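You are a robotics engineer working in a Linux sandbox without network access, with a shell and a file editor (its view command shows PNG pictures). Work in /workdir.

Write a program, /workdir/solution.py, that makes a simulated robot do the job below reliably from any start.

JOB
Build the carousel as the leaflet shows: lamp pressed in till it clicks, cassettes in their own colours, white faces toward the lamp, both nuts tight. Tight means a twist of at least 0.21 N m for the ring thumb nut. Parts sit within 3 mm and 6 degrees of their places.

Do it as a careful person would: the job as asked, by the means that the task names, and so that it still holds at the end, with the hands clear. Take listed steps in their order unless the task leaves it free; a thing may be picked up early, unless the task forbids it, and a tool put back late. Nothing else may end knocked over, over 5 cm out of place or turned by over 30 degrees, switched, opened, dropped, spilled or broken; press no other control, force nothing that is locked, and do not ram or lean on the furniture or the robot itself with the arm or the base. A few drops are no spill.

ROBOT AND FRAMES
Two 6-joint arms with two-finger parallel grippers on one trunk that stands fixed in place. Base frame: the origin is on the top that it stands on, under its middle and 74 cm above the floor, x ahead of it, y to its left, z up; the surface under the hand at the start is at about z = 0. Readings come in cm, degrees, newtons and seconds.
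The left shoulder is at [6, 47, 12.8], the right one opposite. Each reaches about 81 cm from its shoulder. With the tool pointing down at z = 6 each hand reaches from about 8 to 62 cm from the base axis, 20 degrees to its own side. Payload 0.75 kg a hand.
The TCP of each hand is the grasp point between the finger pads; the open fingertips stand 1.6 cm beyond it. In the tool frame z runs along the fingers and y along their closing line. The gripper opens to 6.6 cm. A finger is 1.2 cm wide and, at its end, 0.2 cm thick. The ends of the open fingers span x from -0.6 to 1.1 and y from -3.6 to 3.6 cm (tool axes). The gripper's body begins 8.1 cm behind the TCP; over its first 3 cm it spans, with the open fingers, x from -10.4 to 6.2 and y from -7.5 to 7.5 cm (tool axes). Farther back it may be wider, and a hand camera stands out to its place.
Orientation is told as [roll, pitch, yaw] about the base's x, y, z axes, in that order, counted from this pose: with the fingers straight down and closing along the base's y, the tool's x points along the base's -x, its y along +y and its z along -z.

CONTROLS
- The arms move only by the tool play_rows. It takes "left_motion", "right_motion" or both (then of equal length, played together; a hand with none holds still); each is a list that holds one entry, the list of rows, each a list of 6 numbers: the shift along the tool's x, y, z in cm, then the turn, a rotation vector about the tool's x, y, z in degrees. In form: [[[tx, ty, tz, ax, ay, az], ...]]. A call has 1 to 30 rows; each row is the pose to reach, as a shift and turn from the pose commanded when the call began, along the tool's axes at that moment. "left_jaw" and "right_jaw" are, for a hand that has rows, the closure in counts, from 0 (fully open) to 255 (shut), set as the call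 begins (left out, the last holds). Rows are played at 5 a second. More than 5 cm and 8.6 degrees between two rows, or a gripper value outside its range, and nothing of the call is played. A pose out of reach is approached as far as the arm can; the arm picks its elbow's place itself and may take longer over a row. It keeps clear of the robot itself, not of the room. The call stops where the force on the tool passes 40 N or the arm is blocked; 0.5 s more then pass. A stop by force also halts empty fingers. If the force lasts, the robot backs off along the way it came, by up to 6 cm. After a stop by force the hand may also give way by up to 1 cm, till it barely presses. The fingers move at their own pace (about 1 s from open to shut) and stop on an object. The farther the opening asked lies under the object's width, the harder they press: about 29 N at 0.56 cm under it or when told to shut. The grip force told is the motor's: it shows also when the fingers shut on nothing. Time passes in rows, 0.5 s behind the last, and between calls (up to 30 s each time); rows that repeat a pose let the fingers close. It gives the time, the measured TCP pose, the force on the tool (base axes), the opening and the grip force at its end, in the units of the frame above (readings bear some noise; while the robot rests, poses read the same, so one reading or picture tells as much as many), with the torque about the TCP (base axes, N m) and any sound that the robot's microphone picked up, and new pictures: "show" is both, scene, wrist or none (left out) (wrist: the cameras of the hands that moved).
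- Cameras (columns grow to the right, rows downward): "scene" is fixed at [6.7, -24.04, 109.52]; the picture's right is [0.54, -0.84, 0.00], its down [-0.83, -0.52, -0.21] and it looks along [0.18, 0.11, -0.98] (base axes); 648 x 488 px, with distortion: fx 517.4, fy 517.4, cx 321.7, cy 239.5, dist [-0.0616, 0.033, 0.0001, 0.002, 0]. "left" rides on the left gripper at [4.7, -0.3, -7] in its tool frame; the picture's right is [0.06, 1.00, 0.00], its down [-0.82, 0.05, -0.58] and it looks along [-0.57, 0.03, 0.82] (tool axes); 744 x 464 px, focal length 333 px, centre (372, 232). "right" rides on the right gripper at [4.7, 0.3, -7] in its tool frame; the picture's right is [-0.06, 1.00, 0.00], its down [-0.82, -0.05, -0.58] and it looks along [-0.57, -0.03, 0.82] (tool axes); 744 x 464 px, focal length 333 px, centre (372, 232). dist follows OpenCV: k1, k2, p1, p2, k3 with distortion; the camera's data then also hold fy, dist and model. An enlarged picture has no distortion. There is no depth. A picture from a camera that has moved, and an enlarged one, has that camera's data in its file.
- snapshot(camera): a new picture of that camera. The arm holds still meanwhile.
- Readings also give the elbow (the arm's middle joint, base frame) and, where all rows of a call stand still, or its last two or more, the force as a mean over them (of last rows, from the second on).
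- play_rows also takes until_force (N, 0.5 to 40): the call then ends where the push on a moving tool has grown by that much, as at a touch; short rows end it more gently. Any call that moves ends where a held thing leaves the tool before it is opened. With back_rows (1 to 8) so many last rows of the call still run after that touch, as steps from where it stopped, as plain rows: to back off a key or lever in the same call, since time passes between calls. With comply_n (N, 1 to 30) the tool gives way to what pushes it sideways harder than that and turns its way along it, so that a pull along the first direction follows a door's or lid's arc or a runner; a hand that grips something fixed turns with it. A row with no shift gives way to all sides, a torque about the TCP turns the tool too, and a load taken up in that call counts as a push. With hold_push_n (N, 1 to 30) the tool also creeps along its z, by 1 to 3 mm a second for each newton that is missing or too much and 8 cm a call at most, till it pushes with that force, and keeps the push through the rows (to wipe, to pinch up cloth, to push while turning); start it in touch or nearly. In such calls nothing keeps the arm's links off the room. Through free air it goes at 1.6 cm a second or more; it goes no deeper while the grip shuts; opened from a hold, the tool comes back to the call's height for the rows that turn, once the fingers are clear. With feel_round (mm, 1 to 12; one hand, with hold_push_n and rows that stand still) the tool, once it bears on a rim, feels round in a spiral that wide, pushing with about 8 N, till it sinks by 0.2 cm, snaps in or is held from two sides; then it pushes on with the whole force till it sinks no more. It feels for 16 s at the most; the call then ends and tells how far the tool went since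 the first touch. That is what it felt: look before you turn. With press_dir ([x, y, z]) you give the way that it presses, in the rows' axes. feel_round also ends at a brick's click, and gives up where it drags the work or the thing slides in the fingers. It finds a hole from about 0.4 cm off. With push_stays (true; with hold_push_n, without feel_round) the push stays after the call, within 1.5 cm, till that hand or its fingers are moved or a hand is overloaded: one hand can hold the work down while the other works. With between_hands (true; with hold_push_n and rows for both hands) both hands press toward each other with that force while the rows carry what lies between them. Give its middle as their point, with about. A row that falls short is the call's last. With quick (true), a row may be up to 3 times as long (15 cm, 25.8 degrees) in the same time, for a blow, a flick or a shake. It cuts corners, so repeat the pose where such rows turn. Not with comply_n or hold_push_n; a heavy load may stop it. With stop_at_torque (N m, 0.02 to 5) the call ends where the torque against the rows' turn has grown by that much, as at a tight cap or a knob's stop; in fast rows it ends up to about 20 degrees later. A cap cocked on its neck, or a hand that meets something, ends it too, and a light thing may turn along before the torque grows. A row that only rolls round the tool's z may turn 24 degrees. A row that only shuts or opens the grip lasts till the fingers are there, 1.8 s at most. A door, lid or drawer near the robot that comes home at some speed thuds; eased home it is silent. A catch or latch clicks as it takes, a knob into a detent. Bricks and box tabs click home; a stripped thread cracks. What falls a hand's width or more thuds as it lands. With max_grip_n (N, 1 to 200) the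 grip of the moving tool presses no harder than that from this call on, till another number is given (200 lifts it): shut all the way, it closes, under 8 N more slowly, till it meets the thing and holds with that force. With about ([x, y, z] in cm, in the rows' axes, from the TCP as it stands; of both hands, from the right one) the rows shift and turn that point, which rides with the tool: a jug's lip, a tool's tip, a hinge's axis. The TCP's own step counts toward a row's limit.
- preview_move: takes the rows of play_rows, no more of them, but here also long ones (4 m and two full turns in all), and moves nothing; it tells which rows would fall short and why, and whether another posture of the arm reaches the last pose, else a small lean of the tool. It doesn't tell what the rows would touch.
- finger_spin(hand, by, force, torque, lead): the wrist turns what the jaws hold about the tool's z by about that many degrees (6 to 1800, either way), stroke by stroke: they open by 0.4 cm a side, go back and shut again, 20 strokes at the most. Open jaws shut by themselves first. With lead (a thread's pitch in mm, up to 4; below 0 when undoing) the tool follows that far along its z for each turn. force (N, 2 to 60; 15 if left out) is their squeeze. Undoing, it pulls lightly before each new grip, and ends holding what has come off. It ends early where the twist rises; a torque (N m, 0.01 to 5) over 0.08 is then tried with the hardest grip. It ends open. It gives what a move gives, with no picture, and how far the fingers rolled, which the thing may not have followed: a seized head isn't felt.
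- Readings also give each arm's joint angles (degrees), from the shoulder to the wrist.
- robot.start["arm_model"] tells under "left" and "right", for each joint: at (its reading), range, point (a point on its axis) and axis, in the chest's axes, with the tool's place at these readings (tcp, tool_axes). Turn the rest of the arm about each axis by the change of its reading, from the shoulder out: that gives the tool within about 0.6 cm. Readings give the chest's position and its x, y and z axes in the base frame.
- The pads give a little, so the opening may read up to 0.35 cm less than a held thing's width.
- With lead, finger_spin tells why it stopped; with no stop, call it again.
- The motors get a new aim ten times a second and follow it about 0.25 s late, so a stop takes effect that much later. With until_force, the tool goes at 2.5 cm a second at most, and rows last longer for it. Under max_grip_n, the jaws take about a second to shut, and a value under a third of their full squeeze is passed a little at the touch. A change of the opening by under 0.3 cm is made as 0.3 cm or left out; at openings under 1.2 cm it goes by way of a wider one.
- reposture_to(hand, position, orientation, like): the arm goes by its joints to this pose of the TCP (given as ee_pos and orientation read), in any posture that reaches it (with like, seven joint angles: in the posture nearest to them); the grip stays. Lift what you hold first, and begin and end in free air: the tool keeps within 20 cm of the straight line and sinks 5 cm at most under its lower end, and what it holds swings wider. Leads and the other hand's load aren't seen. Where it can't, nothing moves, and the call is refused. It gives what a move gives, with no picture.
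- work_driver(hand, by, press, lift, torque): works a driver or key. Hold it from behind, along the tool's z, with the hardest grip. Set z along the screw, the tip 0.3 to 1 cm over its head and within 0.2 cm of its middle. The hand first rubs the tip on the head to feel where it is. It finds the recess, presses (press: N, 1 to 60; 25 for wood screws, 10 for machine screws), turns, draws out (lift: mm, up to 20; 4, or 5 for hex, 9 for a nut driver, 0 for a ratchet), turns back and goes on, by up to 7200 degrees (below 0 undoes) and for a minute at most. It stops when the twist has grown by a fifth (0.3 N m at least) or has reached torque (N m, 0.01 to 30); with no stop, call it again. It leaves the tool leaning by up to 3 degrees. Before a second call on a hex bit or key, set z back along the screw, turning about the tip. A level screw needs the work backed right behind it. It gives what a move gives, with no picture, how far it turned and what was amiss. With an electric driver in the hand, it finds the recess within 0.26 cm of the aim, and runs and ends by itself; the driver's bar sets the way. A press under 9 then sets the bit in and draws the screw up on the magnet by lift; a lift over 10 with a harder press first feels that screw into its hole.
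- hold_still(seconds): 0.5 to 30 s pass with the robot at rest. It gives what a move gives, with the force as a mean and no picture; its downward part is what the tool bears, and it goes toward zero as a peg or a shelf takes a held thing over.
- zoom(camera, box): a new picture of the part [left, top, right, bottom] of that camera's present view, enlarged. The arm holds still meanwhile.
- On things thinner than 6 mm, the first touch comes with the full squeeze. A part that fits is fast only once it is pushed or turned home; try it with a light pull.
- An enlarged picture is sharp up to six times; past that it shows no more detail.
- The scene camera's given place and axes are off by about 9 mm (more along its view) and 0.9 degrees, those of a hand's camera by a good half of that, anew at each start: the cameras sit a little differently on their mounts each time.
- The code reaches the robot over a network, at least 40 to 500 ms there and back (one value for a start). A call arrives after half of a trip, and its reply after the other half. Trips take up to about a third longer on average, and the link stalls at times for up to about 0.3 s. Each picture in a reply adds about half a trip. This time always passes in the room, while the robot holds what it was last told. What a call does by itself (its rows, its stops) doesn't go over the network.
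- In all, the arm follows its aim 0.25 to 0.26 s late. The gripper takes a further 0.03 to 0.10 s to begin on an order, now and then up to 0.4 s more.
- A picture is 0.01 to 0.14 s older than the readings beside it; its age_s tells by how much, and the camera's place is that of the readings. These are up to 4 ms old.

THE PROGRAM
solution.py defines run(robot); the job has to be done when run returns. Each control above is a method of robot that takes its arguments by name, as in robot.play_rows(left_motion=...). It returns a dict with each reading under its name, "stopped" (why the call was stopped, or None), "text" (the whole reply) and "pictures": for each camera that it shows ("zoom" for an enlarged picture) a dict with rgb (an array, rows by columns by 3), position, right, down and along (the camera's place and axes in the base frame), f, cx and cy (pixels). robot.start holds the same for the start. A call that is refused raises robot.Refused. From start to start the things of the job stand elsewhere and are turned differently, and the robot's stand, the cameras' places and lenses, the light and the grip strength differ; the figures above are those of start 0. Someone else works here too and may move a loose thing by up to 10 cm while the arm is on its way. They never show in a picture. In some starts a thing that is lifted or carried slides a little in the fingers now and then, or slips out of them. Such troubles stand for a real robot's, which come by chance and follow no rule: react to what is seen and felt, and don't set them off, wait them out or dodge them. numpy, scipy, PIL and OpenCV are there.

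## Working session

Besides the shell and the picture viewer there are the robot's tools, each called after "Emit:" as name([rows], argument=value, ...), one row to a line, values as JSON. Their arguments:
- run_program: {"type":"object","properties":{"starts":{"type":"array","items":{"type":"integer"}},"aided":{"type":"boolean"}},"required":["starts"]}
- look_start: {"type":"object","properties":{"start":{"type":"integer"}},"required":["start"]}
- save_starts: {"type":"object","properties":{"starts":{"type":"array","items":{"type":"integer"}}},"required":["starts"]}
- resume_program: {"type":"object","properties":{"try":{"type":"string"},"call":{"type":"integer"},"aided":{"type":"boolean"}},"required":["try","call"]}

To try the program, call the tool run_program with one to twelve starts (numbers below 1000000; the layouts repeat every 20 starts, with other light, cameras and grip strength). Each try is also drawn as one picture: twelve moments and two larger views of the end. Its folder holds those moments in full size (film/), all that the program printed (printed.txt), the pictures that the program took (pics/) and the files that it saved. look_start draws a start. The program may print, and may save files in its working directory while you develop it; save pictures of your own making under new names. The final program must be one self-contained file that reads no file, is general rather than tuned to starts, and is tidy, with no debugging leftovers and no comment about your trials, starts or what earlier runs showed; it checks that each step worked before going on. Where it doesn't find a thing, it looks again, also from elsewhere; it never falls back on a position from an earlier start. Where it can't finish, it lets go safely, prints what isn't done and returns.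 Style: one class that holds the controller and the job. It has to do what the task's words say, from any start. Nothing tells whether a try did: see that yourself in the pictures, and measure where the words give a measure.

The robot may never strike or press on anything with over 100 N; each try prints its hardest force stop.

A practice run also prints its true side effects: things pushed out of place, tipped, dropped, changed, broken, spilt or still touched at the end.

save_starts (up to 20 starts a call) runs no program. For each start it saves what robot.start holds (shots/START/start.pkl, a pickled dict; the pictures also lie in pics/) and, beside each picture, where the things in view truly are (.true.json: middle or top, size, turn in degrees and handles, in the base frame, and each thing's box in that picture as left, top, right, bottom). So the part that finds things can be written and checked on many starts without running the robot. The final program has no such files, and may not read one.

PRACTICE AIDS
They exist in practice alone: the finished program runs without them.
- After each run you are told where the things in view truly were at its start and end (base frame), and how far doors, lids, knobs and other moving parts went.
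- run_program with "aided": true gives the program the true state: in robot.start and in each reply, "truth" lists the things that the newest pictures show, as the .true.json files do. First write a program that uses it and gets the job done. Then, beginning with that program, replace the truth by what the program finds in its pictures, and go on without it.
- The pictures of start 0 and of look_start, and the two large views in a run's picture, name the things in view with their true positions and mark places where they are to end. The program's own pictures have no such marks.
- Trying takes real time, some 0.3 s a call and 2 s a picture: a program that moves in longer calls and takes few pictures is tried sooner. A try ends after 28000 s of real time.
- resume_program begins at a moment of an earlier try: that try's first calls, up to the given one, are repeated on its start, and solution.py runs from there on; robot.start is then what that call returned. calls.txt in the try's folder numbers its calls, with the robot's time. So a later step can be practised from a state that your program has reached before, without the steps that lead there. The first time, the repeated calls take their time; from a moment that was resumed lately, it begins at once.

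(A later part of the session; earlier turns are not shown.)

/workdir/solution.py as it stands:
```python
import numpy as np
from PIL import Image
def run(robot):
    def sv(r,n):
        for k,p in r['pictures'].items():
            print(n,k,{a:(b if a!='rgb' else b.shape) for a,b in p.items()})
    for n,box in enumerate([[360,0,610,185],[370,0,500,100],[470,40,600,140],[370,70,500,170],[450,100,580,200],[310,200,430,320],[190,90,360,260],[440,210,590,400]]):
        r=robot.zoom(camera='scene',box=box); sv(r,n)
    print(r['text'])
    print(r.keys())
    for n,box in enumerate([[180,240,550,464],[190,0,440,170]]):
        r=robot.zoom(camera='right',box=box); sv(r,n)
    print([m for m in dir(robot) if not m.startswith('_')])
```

```bash
cd /workdir; mkdir -p v; cat > mont.py <<'E'
import sys,cv2,numpy as np
def mont(files,out,cols=2,scale=1.0,labels=None):
    ims=[cv2.imread(f) if isinstance(f,str) else f for f in files]
    ims=[cv2.resize(i,None,fx=scale,fy=scale,interpolation=cv2.INTER_AREA if scale<1 else cv2.INTER_CUBIC) for i in ims]
    h=max(i.shape[0] for i in ims);w=max(i.shape[1] for i in ims)
    rows=(len(ims)+cols-1)//cols
    M=np.zeros((rows*h,cols*w,3),np.uint8)
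    for k,i in enumerate(ims):
        r,c=divmod(k,cols);M[r*h:r*h+i.shape[0],c*w:c*w+i.shape[1]]=i
        lab=labels[k] if labels else (files[k].split('/')[-1][:-4] if isinstance(files[k],str) else '')
        cv2.putText(M,str(lab),(c*w+3,r*h+14),0,0.45,(0,0,0),3);cv2.putText(M,str(lab),(c*w+3,r*h+14),0,0.45,(0,255,255),1)
    cv2.imwrite(out,M,[cv2.IMWRITE_JPEG_QUALITY,90] if out.endswith('jpg') else [])
if __name__=='__main__':
    mont(sys.argv[4:],sys.argv[1],int(sys.argv[2]),float(sys.argv[3]))
E
P=runs/002_start0/pics; python3 mont.py v/a.jpg 2 1.2 $P/002_zoom.png $P/003_zoom.png $P/004_zoom.png $P/005_zoom.png; python3 mont.py v/b.jpg 2 1 $P/006_zoom.png $P/007_zoom.png $P/008_zoom.png $P/010_zoom.png; python3 -c "
import cv2;i=cv2.imread('$P/009_zoom.png');cv2.imwrite('v/c.jpg',cv2.resize(i[::-1,::-1],None,fx=1.8,fy=1.8,interpolation=2))"
```

```text
(no output)
```

View /workdir/v/a.jpg

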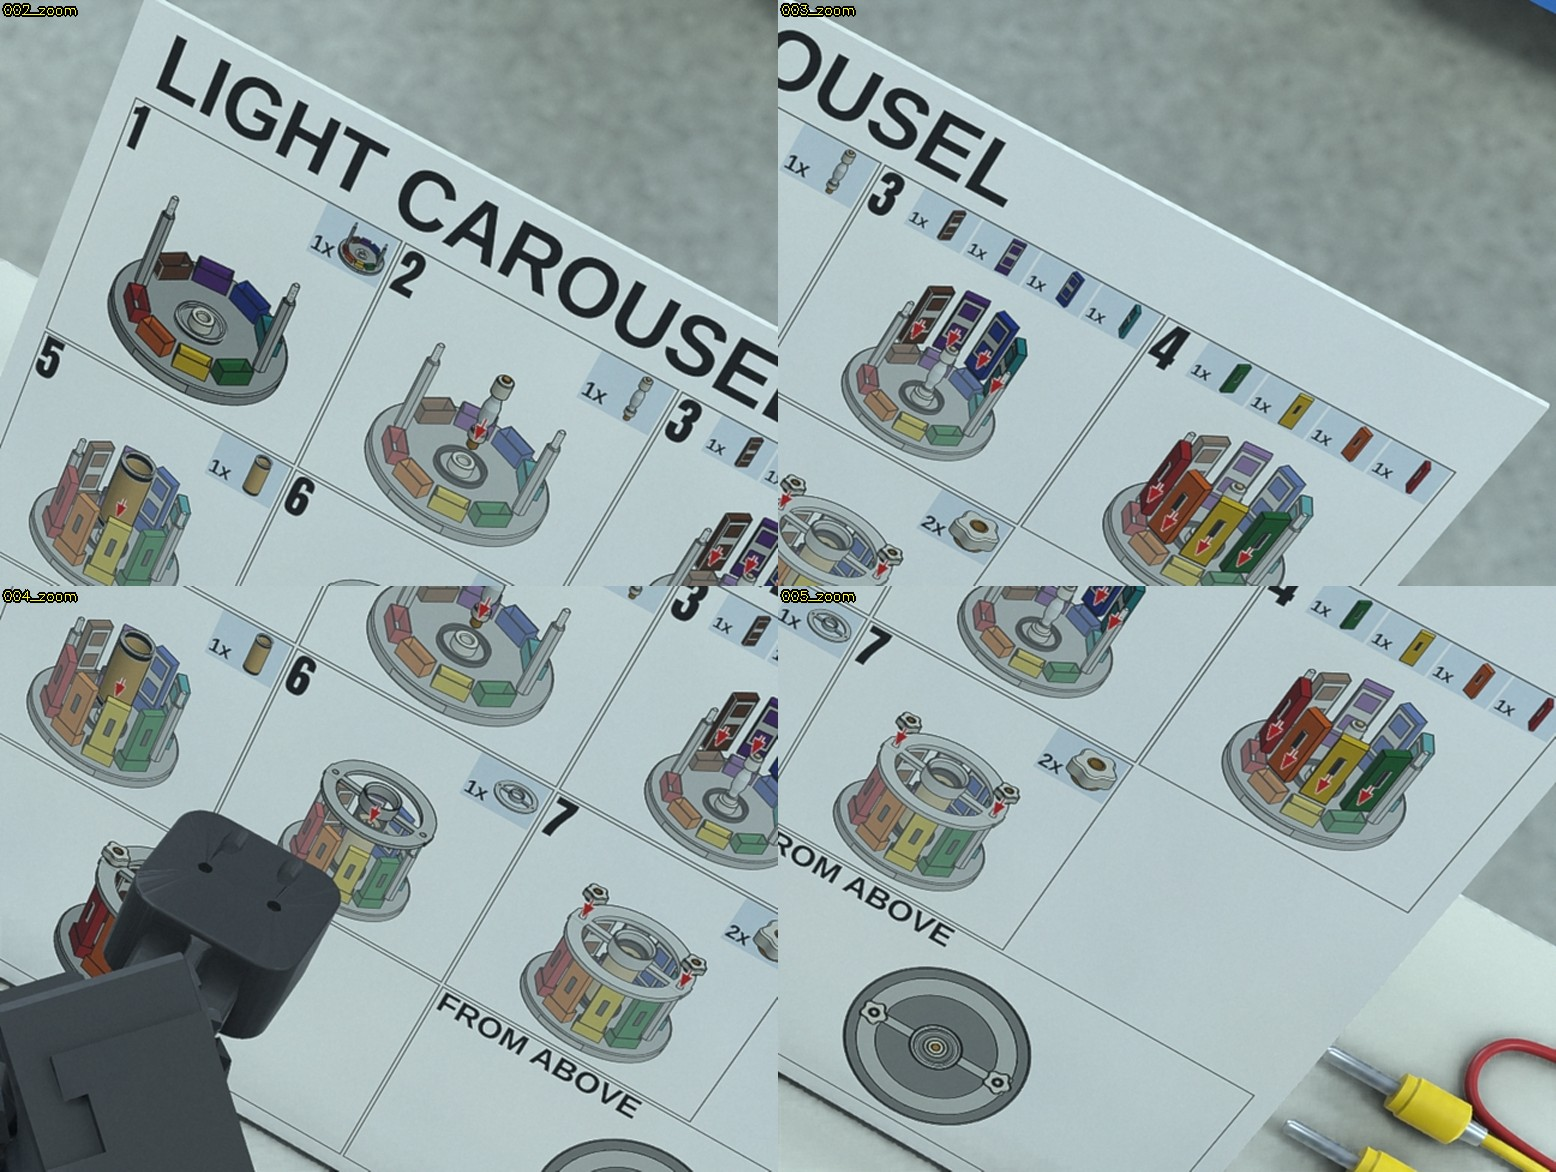

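View /workdir/v/b.jpg

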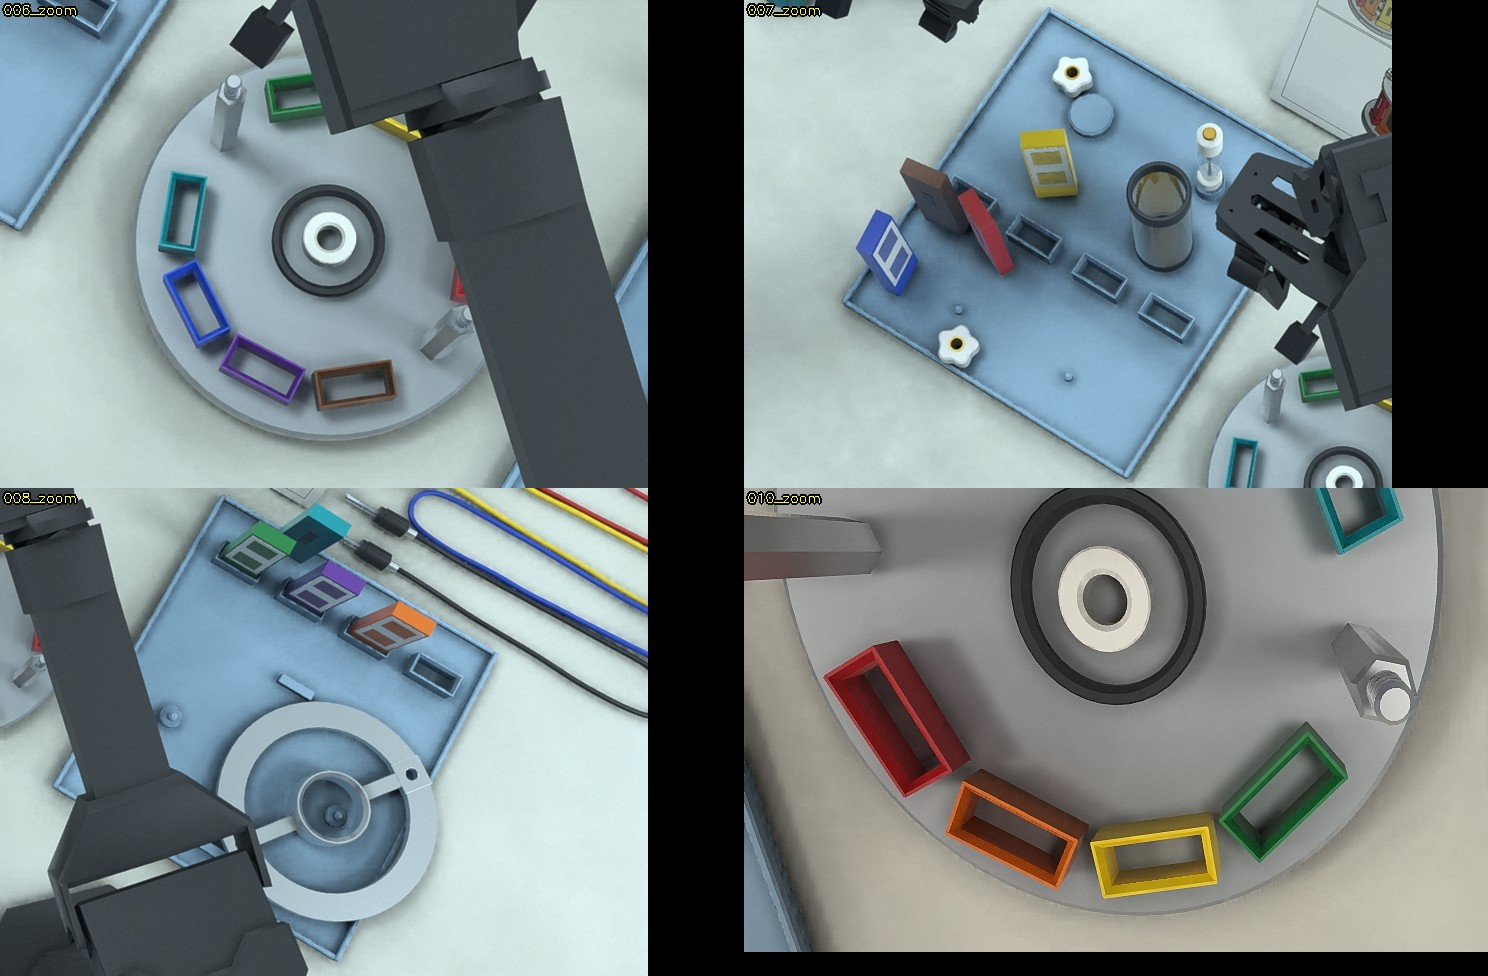

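View /workdir/v/c.jpg

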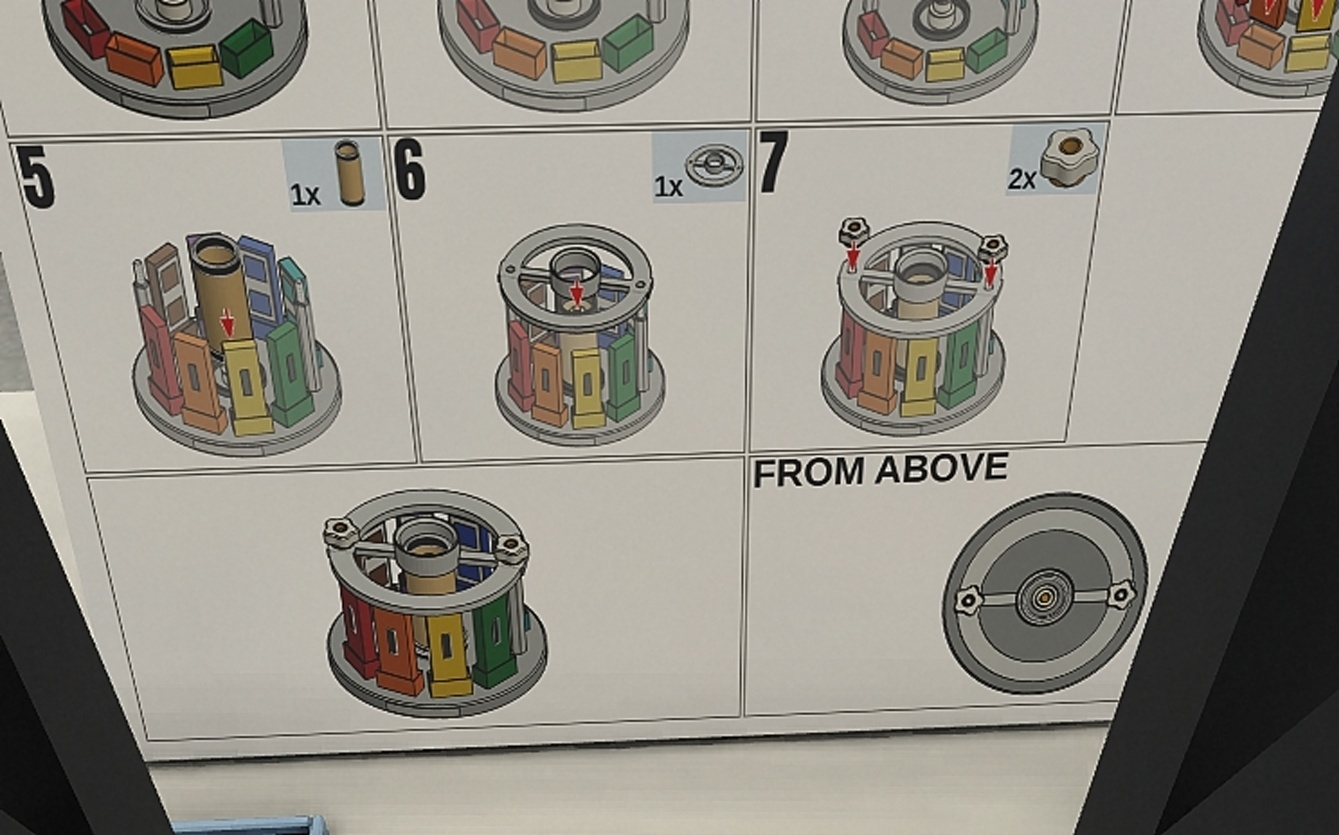

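```bash
cd /workdir; python3 - <<'E'
from mont import mont
mont([f'shots/{s}/pics/000_scene.png' for s in range(1,10)],'v/a.jpg',3,1.0,labels=list(range(1,10)))
mont([f'shots/{s}/pics/000_scene.png' for s in range(11,20)],'v/b.jpg',3,1.0,labels=list(range(11,20)))
import pickle
for s in range(20):
    d=pickle.load(open(f'shots/{s}/start.pkl','rb'))
    p=d['pictures']
    print(s,d['left_ee_pos'],d['right_ee_pos'],d['chest position'],p['scene']['position'],p['scene']['f'],p['scene']['rgb'].shape,p['left']['f'],p['right']['f'],p['left']['rgb'].shape,'dist' in p['left'],d['arm_model']['left']['point'][0])
E
```

```text
0 [37.03, 19.56, 22.34] [31.75, -15.74, 26.82] [0.0, 0.01, 12.8] [  6.7  -24.04 109.52] 517.4 (488, 648, 3) 333.4 333.4 (464, 744, 3) False [6.0, 47.0, -4.8]
1 [36.63, 20.27, 22.41] [34.86, -69.34, 24.08] [0.0, -0.02, 12.82] [-18.9   23.99  82.52] 590.3 (488, 648, 3) 333.4 333.4 (464, 744, 3) False [6.0, 47.0, -4.8]
2 [28.97, 1.9, 22.22] [35.08, -22.74, 22.43] [0.0, 0.02, 12.8] [-16.71 -36.26 132.45] 618.5 (488, 648, 3) 333.4 333.4 (464, 744, 3) False [6.0, 47.0, -4.8]
3 [31.05, 17.06, 27.57] [33.64, -11.07, 22.23] [0.01, -0.0, 12.8] [-11.23 -25.8  137.17] 618.5 (488, 648, 3) 333.4 333.4 (464, 744, 3) False [6.0, 47.0, -4.8]
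4 [32.95, 13.1, 25.5] [34.3, -69.87, 21.48] [-0.0, -0.01, 12.82] [  7.13 -25.35 112.32] 458.4 (488, 648, 3) 333.4 333.4 (464, 744, 3) False [6.0, 47.0, -4.8]
5 [34.51, 8.05, 22.13] [32.25, -14.53, 22.28] [0.0, 0.01, 12.81] [  3.79 -15.22 106.4 ] 512.1 (488, 648, 3) 333.4 333.4 (464, 744, 3) False [6.0, 47.0, -4.8]
6 [33.94, 10.11, 24.85] [31.67, -15.94, 22.35] [-0.02, 0.01, 12.8] [  0.39 -13.9  104.35] 525.0 (488, 648, 3) 333.4 333.4 (464, 744, 3) False [6.0, 47.0, -4.8]
7 [33.99, 10.02, 22.34] [32.36, -14.33, 22.35] [-0.0, -0.01, 12.79] [ -6.   -26.94 101.17] 498.8 (488, 648, 3) 333.4 333.4 (464, 744, 3) False [6.0, 47.0, -4.8]
8 [33.31, 12.17, 26.66] [30.22, -18.49, 24.48] [-0.01, -0.0, 12.81] [-13.12 -17.72 136.07] 618.5 (488, 648, 3) 333.4 333.4 (464, 744, 3) False [6.0, 47.0, -4.8]
9 [33.45, 11.64, 22.26] [32.16, -14.71, 22.27] [0.0, -0.01, 12.8] [-19.26 -34.37 132.72] 618.5 (488, 648, 3) 333.4 333.4 (464, 744, 3) False [6.0, 47.0, -4.8]
10 [31.85, 15.46, 22.42] [30.77, -17.57, 25.78] [-0.02, -0.01, 12.8] [  6.06 -27.68 107.12] 559.8 (488, 648, 3) 333.4 333.4 (464, 744, 3) False [6.0, 47.0, -4.8]
11 [32.97, 13.01, 26.46] [34.44, -69.71, 21.09] [0.0, 0.01, 12.79] [  0.39 -16.84 105.88] 459.4 (488, 648, 3) 333.4 333.4 (464, 744, 3) False [6.0, 47.0, -4.8]
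12 [30.75, 17.63, 27.58] [27.73, -8.47, 26.47] [0.01, -0.01, 12.81] [-25.19  47.06  38.07] 615.8 (488, 648, 3) 333.4 333.4 (464, 744, 3) False [6.0, 47.0, -4.8]
13 [35.23, 4.07, 22.03] [32.28, -26.65, 25.52] [-0.01, -0.01, 12.79] [  2.07 -35.23 108.89] 559.9 (488, 648, 3) 333.4 333.4 (464, 744, 3) False [6.0, 47.0, -4.8]
14 [36.75, 20.07, 22.35] [28.76, -3.66, 26.78] [0.01, 0.0, 12.78] [-10.94  -8.9  139.42] 618.5 (488, 648, 3) 333.4 333.4 (464, 744, 3) False [6.0, 47.0, -4.8]
15 [34.42, 8.51, 22.16] [36.77, -19.92, 22.32] [-0.0, 0.02, 12.8] [  4.46 -28.27 102.82] 526.5 (488, 648, 3) 333.4 333.4 (464, 744, 3) False [6.0, 47.0, -4.8]
16 [33.13, 12.64, 22.3] [32.22, -14.61, 22.33] [-0.01, 0.01, 12.78] [ -8.47 -21.97 105.86] 541.3 (488, 648, 3) 333.4 333.4 (464, 744, 3) False [6.0, 47.0, -4.8]
17 [33.34, 12.06, 22.37] [34.06, -9.71, 22.33] [-0.01, 0.0, 12.81] [ 10.16 -13.65 106.01] 529.6 (488, 648, 3) 333.4 333.4 (464, 744, 3) False [6.0, 47.0, -4.8]
18 [34.91, 6.29, 22.2] [34.14, -24.18, 26.23] [-0.01, -0.02, 12.79] [-19.59 -35.11 135.11] 618.5 (488, 648, 3) 333.4 333.4 (464, 744, 3) False [6.0, 47.0, -4.8]
19 [33.65, 11.17, 22.33] [32.59, -13.96, 27.3] [-0.0, 0.01, 12.79] [ -2.89 -12.61 105.34] 595.8 (488, 648, 3) 333.4 333.4 (464, 744, 3) False [6.0, 47.0, -4.8]
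```

View /workdir/v/a.jpg

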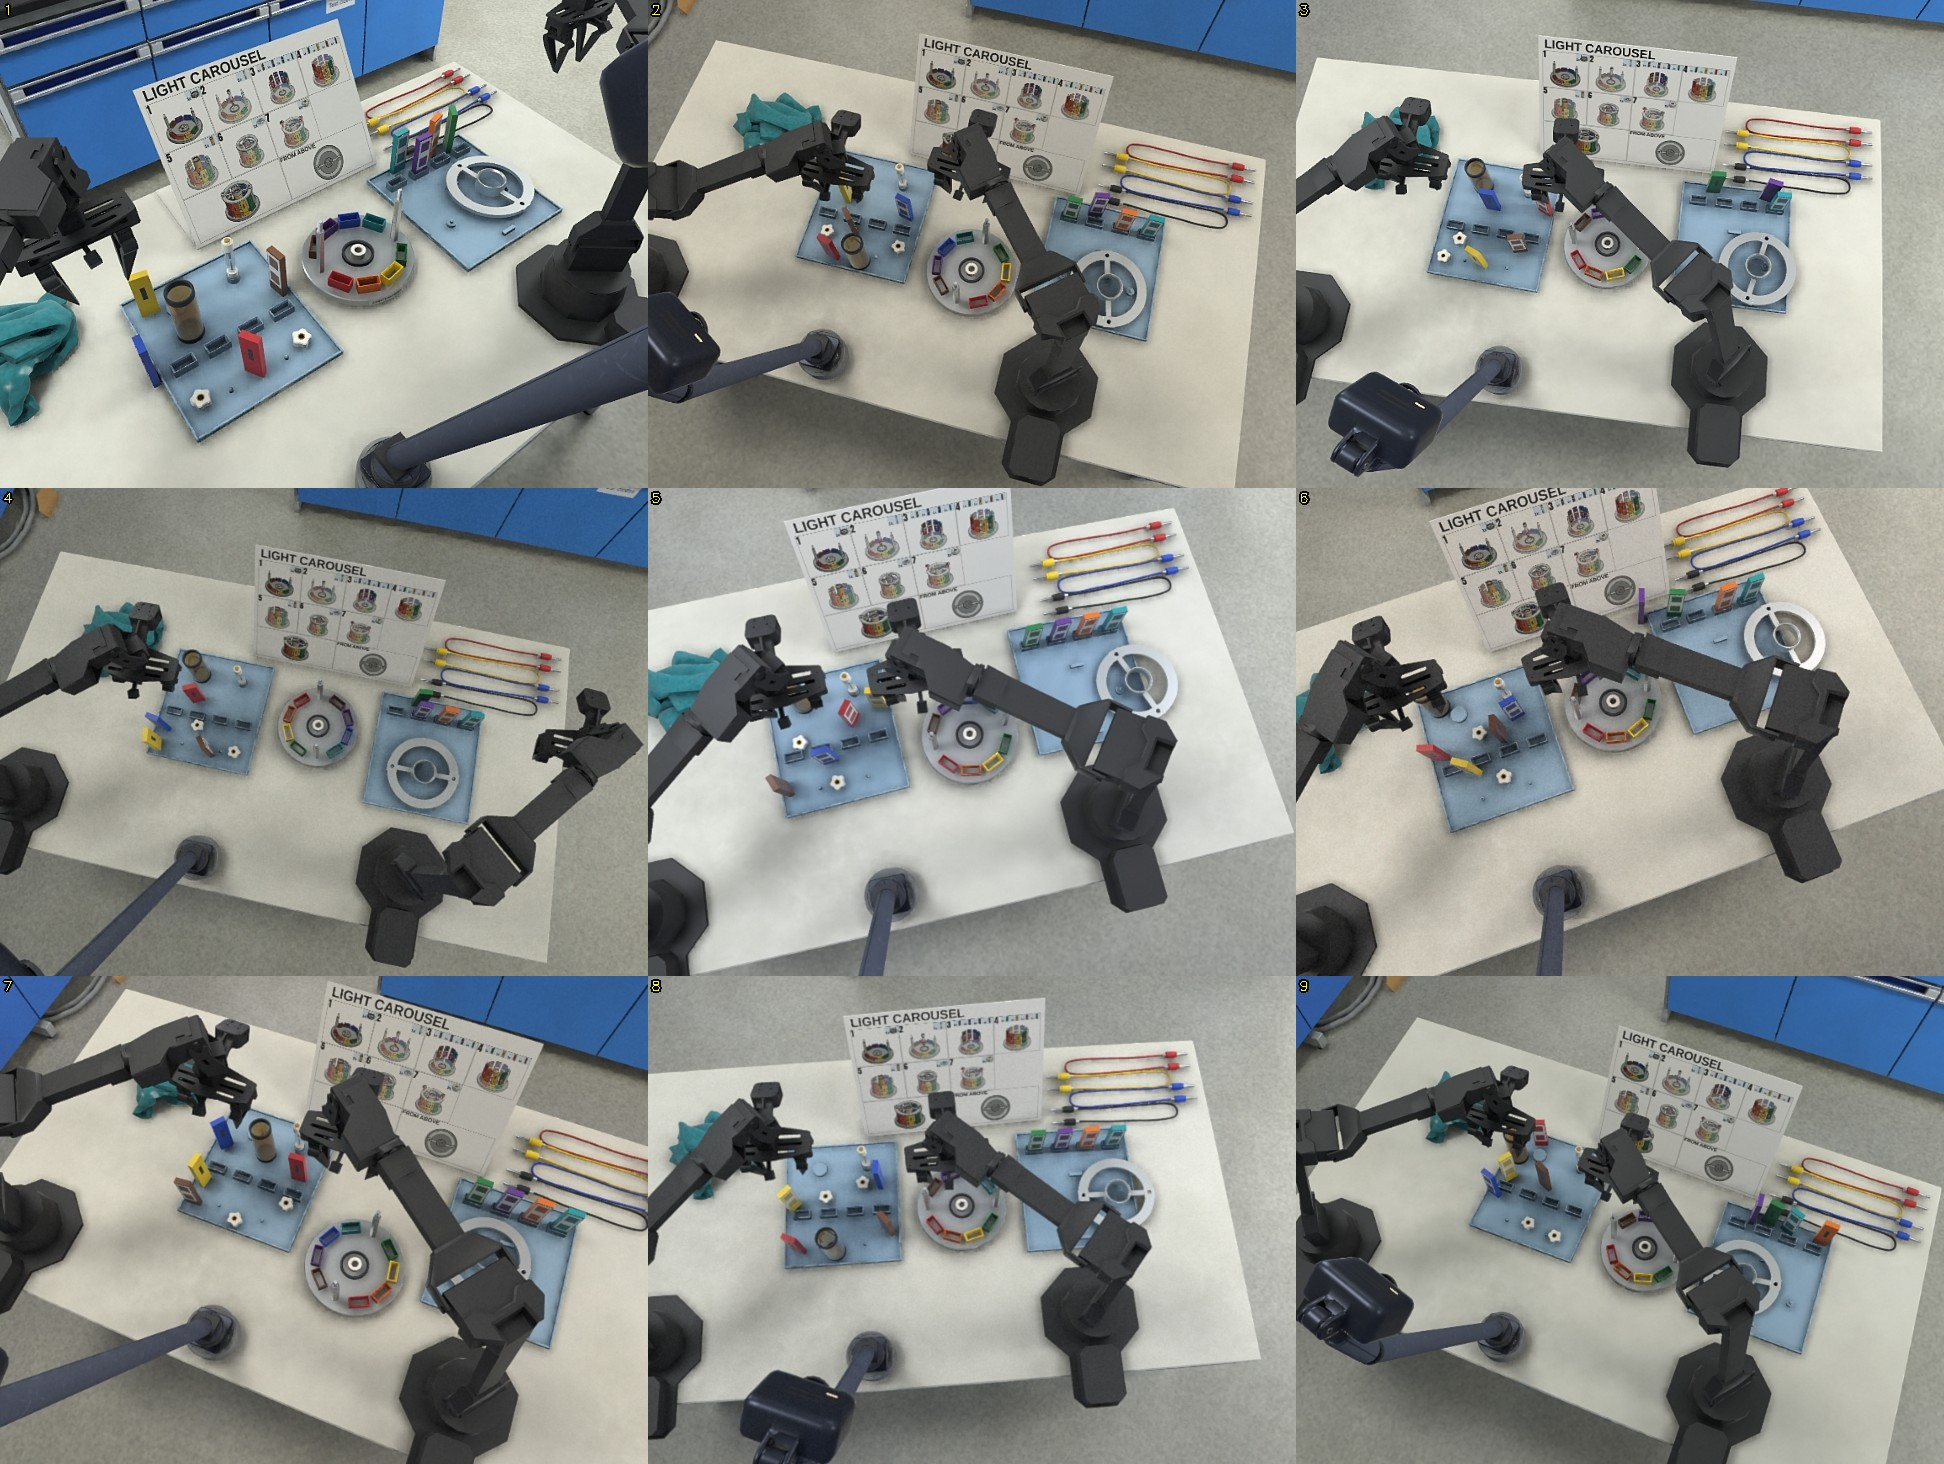

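View /workdir/v/b.jpg

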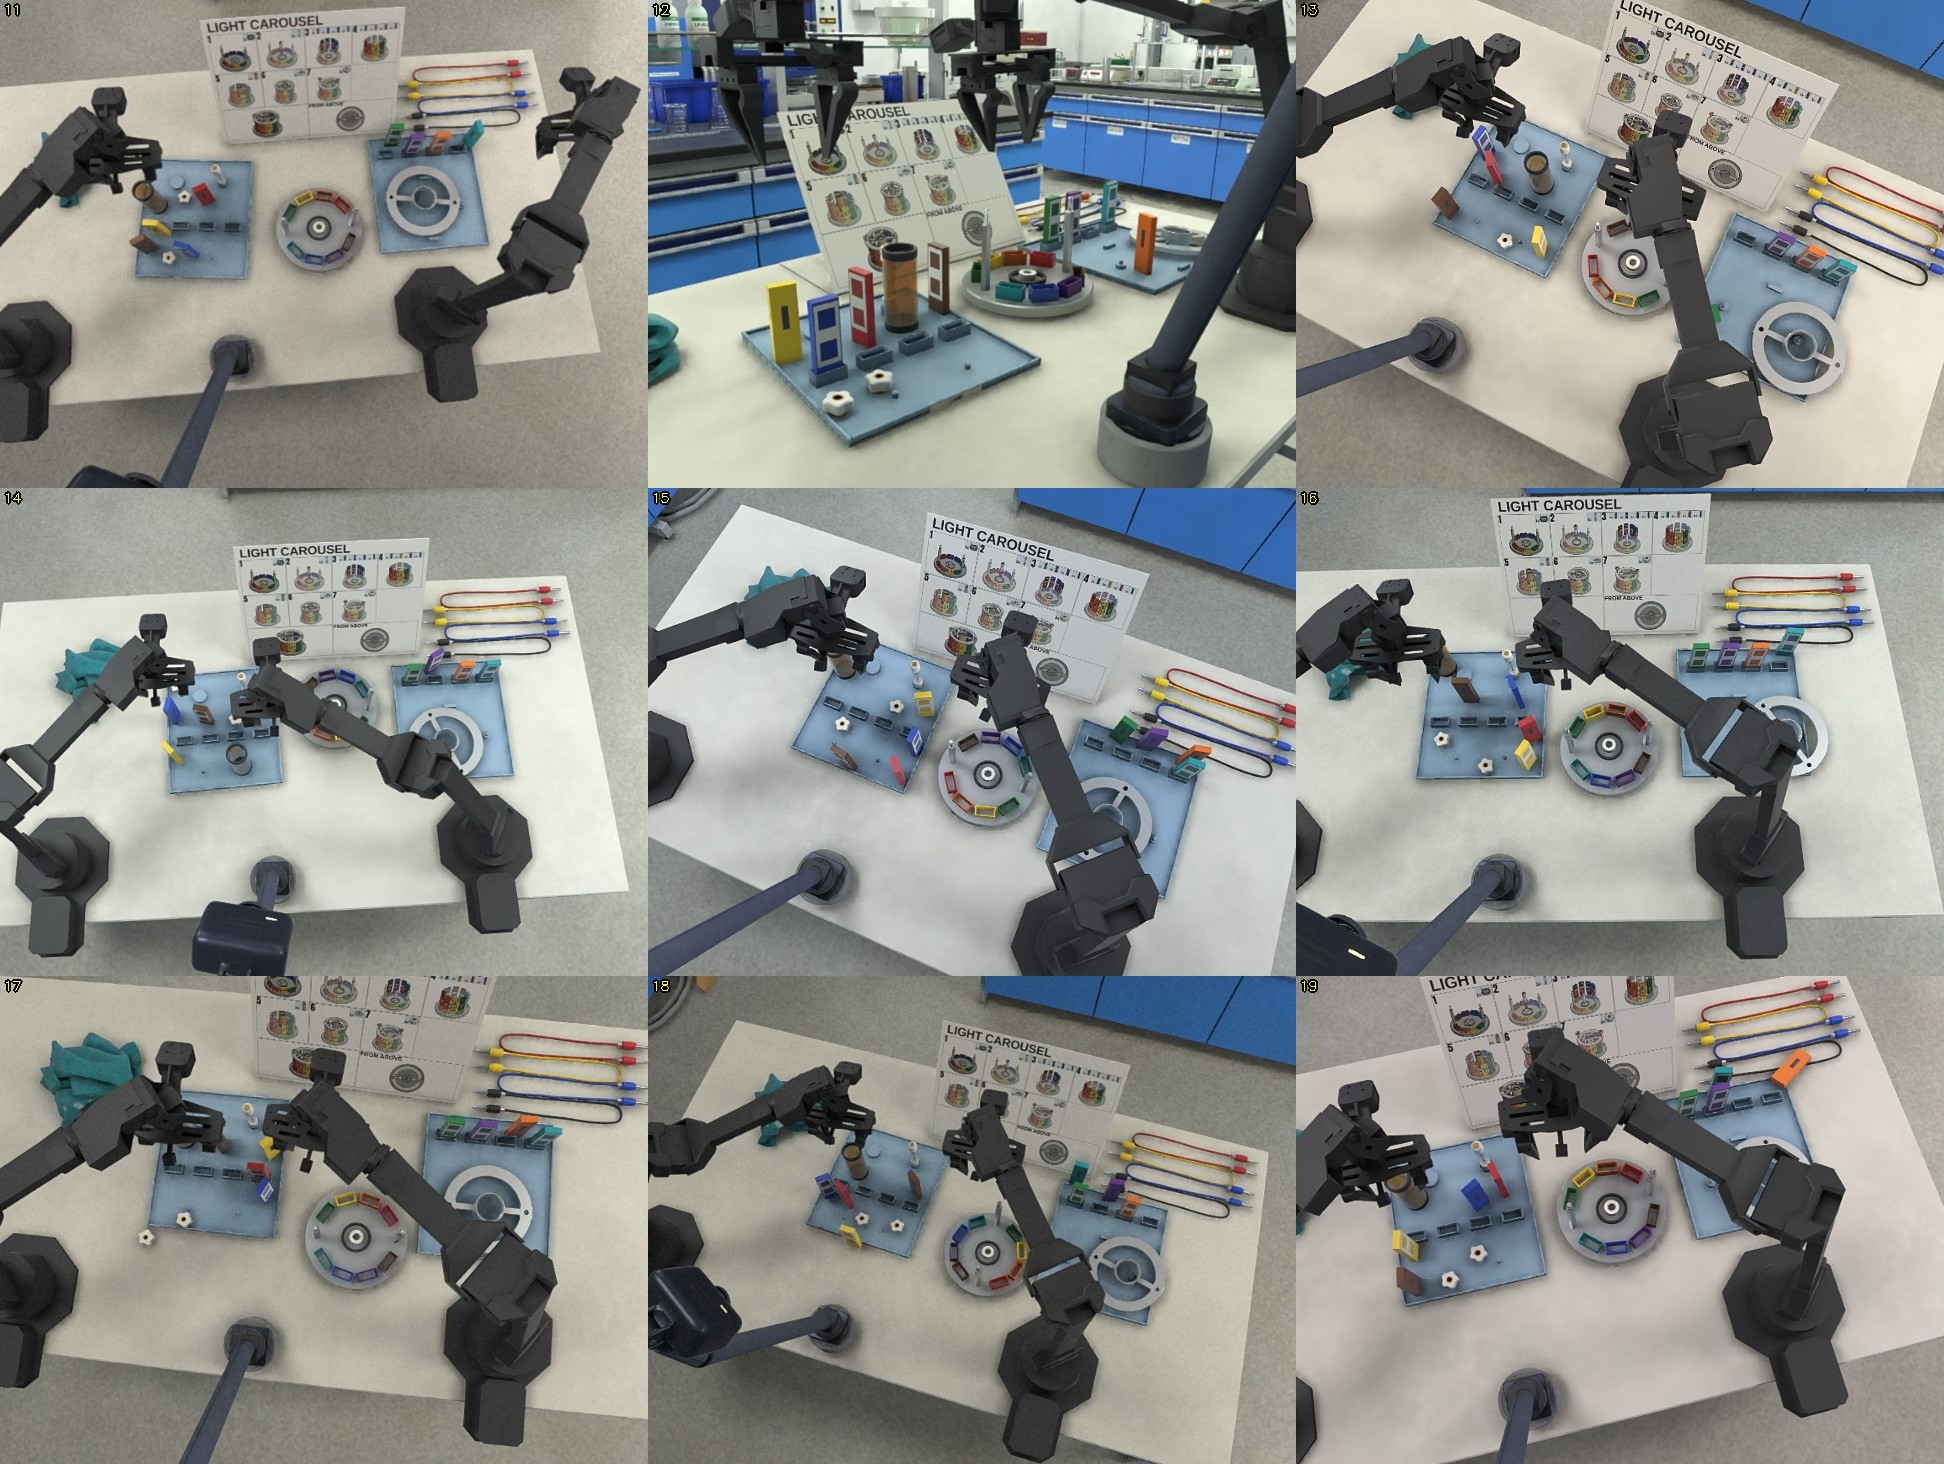

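```bash
cd /workdir; mkdir -p dev
cat > dev/base0.py <<'E'
import numpy as np, pickle, time
from scipy.spatial.transform import Rotation as Rot
R0=np.diag([-1.,1,-1])
def T_(R,p):
    T=np.eye(4);T[:3,:3]=R;T[:3,3]=p;return T
def rpy(r,p,y): return Rot.from_euler('xyz',[r,p,y],degrees=True).as_matrix()@R0
def inv(T): return T_(T[:3,:3].T,-T[:3,:3].T@T[:3,3])
def rv(R): return np.degrees(Rot.from_matrix(R).as_rotvec())
def Rv(v): return Rot.from_rotvec(np.radians(v)).as_matrix()
class B:
    def __init__(s,robot):
        s.r=robot; s.last=robot.start; s.log=[]
        s.cmd={h:s.pose(h) for h in('left','right')}
        for h in s.cmd: s.cmd[h][:3,:3]=R0
    def pose(s,h): return T_(rpy(*s.last[h+'_orientation']),s.last[h+'_ee_pos'])
    def call(s,name,**k):
        t=time.time()
        r=getattr(s.r,name)(**k)
        s.last={**s.last,**r}
        s.log.append((name,k,{a:b for a,b in r.items() if a!='pictures'},{h:s.cmd[h].copy() for h in s.cmd},time.time()-t))
        return r
    def rows(s,h,Ts):
        C=inv(s.cmd[h]);return [[*map(float,(C@T)[:3,3]),*map(float,rv((C@T)[:3,:3]))] for T in Ts]
    def path(s,A,T,step=3.,ang=8.):
        d=rv(A[:3,:3].T@T[:3,:3]);n=int(max(1,np.ceil(np.linalg.norm(T[:3,3]-A[:3,3])/step),np.ceil(np.linalg.norm(d)/ang)))
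        return [T_(A[:3,:3]@Rv(d*i/n),A[:3,3]+(T[:3,3]-A[:3,3])*i/n) for i in range(1,n+1)]
    def play(s,h,Ts,jaw=None,**k):
        for i in range(0,len(Ts),30):
            kk=dict(k);kk[h+'_motion']=[s.rows(h,Ts[i:i+30])]
            if jaw is not None: kk[h+'_jaw']=jaw
            s.cmd[h]=Ts[i:i+30][-1].copy()
            r=s.call('play_rows',**kk)
            if r['stopped']: print('STOP',r['stopped'],r['text'])
        return r
    def go(s,h,T,**k): return s.play(h,s.path(s.cmd[h],T),**k)
    def err(s,h):
        P=s.pose(h);return np.round(P[:3,3]-s.cmd[h][:3,3],2),np.round(rv(P[:3,:3]@s.cmd[h][:3,:3].T),1)
    def save(s): pickle.dump(s.log,open('log.pkl','wb'))
E
cat dev/base0.py - > solution.py <<'E'
def run(robot):
    b=B(robot);h='right'
    print(robot.start['truth'])
    r=b.go(h,T_(R0,[28,-21,24]));print(r['text']);print({k:v for k,v in r.items() if k!='text'})
    for ax in range(3):
        for d in [0.1]*10+[-0.1]*14+[0.1]*4:
            T=b.cmd[h].copy();T[ax,3]+=d;r=b.go(h,T)
            print(ax,np.round(T[:3,3],2),r[h+'_ee_pos'],r[h+'_orientation'],r[h+'_joint angles'],r[h+'_ft_force'],r['clock'])
    for jaw in (0,64,128,160,192,224,240,255,0):
        r=b.play(h,[b.cmd[h]]*3,jaw=jaw,show='wrist');print(jaw,r[h+'_width'],r[h+'_gripper_force'],r['clock'])
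    print(r['text'])
    print([ (round(l[-1],2)) for l in b.log])
    b.save()
E
```

```text
(no output)
```

Emit:
run_program(starts=[0], aided=true)

```text
start 0: the program ran to its end; ended at 85 s after 94 calls; force stops 0; side effects: none; picture: runs/003_start0/film.png
truly, at the start (base frame, cm): carousel base middle [28.3, -21.0, 7.2], turned 76.0 degrees; red strip cassette middle [30.0, 11.0, 5.5], turned 65.0 degrees; orange strip cassette middle [44.8, -51.0, 5.5], turned -90.0 degrees; yellow strip cassette middle [37.0, 10.0, 5.5], turned -54.0 degrees; green strip cassette middle [44.8, -39.0, 5.5], turned -90.0 degrees; teal strip cassette middle [48.3, -42.0, 5.5], turned 88.0 degrees; blue strip cassette middle [24.8, 16.3, 5.5], turned 7.0 degrees; purple strip cassette middle [44.8, -45.0, 5.5], turned -90.0 degrees; brown strip cassette middle [30.3, 15.8, 5.5], turned 98.0 degrees; filter sleeve middle [37.6, 0.5, 6.1], turned 157.0 degrees; carousel top ring middle [30.5, -54.4, 2.4], turned 143.0 degrees; arc lamp middle [43.5, 0.0, 5.7], turned -90.0 degrees; ring thumb nut middle [45.3, 13.8, 1.4], turned 65.0 degrees; ring thumb nut middle [22.2, 9.2, 1.4], turned 16.0 degrees; lamp tray middle [35.0, 6.0, 1.1], turned -90.0 degrees; teal test t-shirt middle [50.0, 35.6, 2.8], its own corners (two of the hem, then the upper outer ends) [[56.3, 33.8, 0.2], [53.4, 42.5, 0.2], [50.4, 45.2, 0.1], [54.4, 27.4, 0.1]], the middle of its top edge [40.0, 37.7, 0.2], 20% lying open
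truly, at the end (base frame, cm): carousel base middle [28.3, -21.0, 7.2], turned 76.0 degrees; red strip cassette middle [30.0, 11.0, 5.5], turned 65.0 degrees; orange strip cassette middle [44.8, -51.0, 5.5], turned -90.0 degrees; yellow strip cassette middle [37.0, 10.0, 5.5], turned -54.0 degrees; green strip cassette middle [44.8, -39.0, 5.5], turned -90.0 degrees; teal strip cassette middle [48.3, -42.0, 5.5], turned 88.0 degrees; blue strip cassette middle [24.8, 16.3, 5.5], turned 7.0 degrees; purple strip cassette middle [44.8, -45.0, 5.5], turned -90.0 degrees; brown strip cassette middle [30.3, 15.8, 5.5], turned 98.0 degrees; filter sleeve middle [37.6, 0.5, 6.1], turned 157.0 degrees; carousel top ring middle [30.5, -54.4, 2.4], turned 143.0 degrees; arc lamp middle [43.5, 0.0, 5.7], turned -90.0 degrees; ring thumb nut middle [45.3, 13.8, 1.4], turned 65.0 degrees; ring thumb nut middle [22.2, 9.2, 1.4], turned 16.0 degrees; lamp tray middle [35.0, 6.0, 1.1], turned -90.0 degrees; teal test t-shirt middle [50.0, 35.6, 2.8], its own corners (two of the hem, then the upper outer ends) [[56.3, 33.8, 0.2], [53.4, 42.5, 0.2], [50.4, 45.2, 0.1], [54.4, 27.4, 0.1]], the middle of its top edge [40.0, 37.7, 0.2], 20% lying open
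64.2
2 [ 28.  -21.   23.9] [28.1, -21.0, 24.12] [-0.5, 0.5, 0.0] [49.6, -3.0, 0.0, 91.0, 0.1, 92.7, 49.5] [2.9, 3.8, 5.5] 65.0
2 [ 28.  -21.   23.8] [28.11, -20.99, 24.0] [-0.5, 0.5, 0.0] [49.6, -3.0, 0.0, 91.2, 0.1, 92.5, 49.5] [3.0, 5.3, 5.3] 65.8
2 [ 28.  -21.   23.7] [28.1, -20.96, 23.94] [-0.5, 0.5, 0.0] [49.6, -3.0, 0.0, 91.4, 0.1, 92.3, 49.5] [3.5, 4.3, 5.7] 66.6
2 [ 28.  -21.   23.6] [28.11, -20.98, 23.85] [-0.5, 0.4, 0.0] [49.6, -3.0, 0.0, 91.6, 0.1, 92.1, 49.5] [3.7, 4.8, 4.6] 67.4
2 [ 28.  -21.   23.7] [28.11, -20.99, 23.83] [-0.5, 0.5, 0.0] [49.6, -3.0, 0.0, 91.6, 0.1, 92.1, 49.5] [3.8, 4.6, 4.1] 68.3
2 [ 28.  -21.   23.8] [28.1, -21.0, 23.82] [-0.5, 0.5, 0.0] [49.6, -3.0, 0.0, 91.6, 0.1, 92.1, 49.5] [1.1, 0.7, 0.2] 69.1
2 [ 28.  -21.   23.9] [28.08, -21.02, 23.83] [-0.6, 0.5, 0.0] [49.6, -3.0, 0.0, 91.6, 0.1, 92.2, 49.5] [-1.3, -0.7, -3.5] 69.9
2 [ 28. -21.  24.] [28.01, -21.07, 23.83] [-0.7, 0.7, 0.0] [49.6, -3.0, 0.0, 91.6, 0.1, 92.4, 49.5] [-1.3, -1.8, -3.5] 70.7
0 6.61 0.1 72.0
64 4.9 0.1 73.5
128 3.3 0.0 75.0
160 2.49 0.1 76.5
192 1.6 0.1 77.9
224 0.81 0.0 79.6
240 0.39 0.0 81.3
255 0.0 22.8 82.6
0 6.61 0.0 84.7
clock: 84.7
left_ee_pos: [37.03, 19.53, 22.34]
left_orientation: [0.6, 0.4, -0.1]
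left_ft_force: [-0.9, -0.3, 0.1]
left_mean force: [0.07, 0.29, -0.07]
left_torque: [0.01, -0.01, 0.02]
left_width: 6.61
left_gripper_force: 0.2
left_joint angles: [41.6, 11.3, 0.0, 76.3, -0.2, 93.2, 41.5]
left_elbow: [14.8, 39.21, 41.1]
right_ee_pos: [28.07, -21.09, 24.01]
right_orientation: [-0.7, 0.4, 0.0]
right_ft_force: [2.8, 2.0, 1.8]
right_mean force: [2.24, 1.7, 1.41]
right_torque: [-0.21, 0.16, 0.02]
right_width: 6.61
right_gripper_force: 0.0
right_joint angles: [49.6, -3.1, 0.0, 91.4, -0.1, 92.5, 49.6]
right_elbow: [8.8, -43.7, 43.1]
right joints allow a turn about the tool's z of: [120.0, -220.0]
chest position: [0.0, 0.01, 12.8]
chest axes: [[1.0, 0.0, 0.0], [0.0, 1.0, 0.0], [0.0, 0.0, 1.0]]
[0.55, 0.36, 0.32, 0.29, 0.35, 0.34, 0.69, 0.37, 0.34, 0.29, 0.29, 0.28, 0.33, 0.86, 0.31, 0.33, 0.32, 0.29, 0.31, 0.33, 0.62, 0.33, 0.32, 0.39, 0.32, 0.3, 0.29, 0.53, 0.28, 0.29, 0.29, 0.29, 0.3, 0.27, 0.62, 0.35, 0.33, 0.3, 0.32, 0.31, 0.31, 0.5, 0.28, 0.29, 0.33, 0.35, 0.27, 0.26, 0.5, 0.26, 0.27, 0.26, 0.28, 0.27, 0.26, 0.55, 0.29, 0.27, 0.26, 0.27, 0.27, 0.27, 0.51, 0.24, 0.24, 0.24, 0.25, 0.24, 0.25, 0.51, 0.26, 0.26, 0.25, 0.25, 0.25, 0.27, 0.51, 0.25, 0.25, 0.25, 0.25, 0.25, 0.25, 0.49, 0.25, 0.78, 0.9, 0.86, 1.01, 0.84, 0.83, 0.89, 1.01, 1.0]
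```

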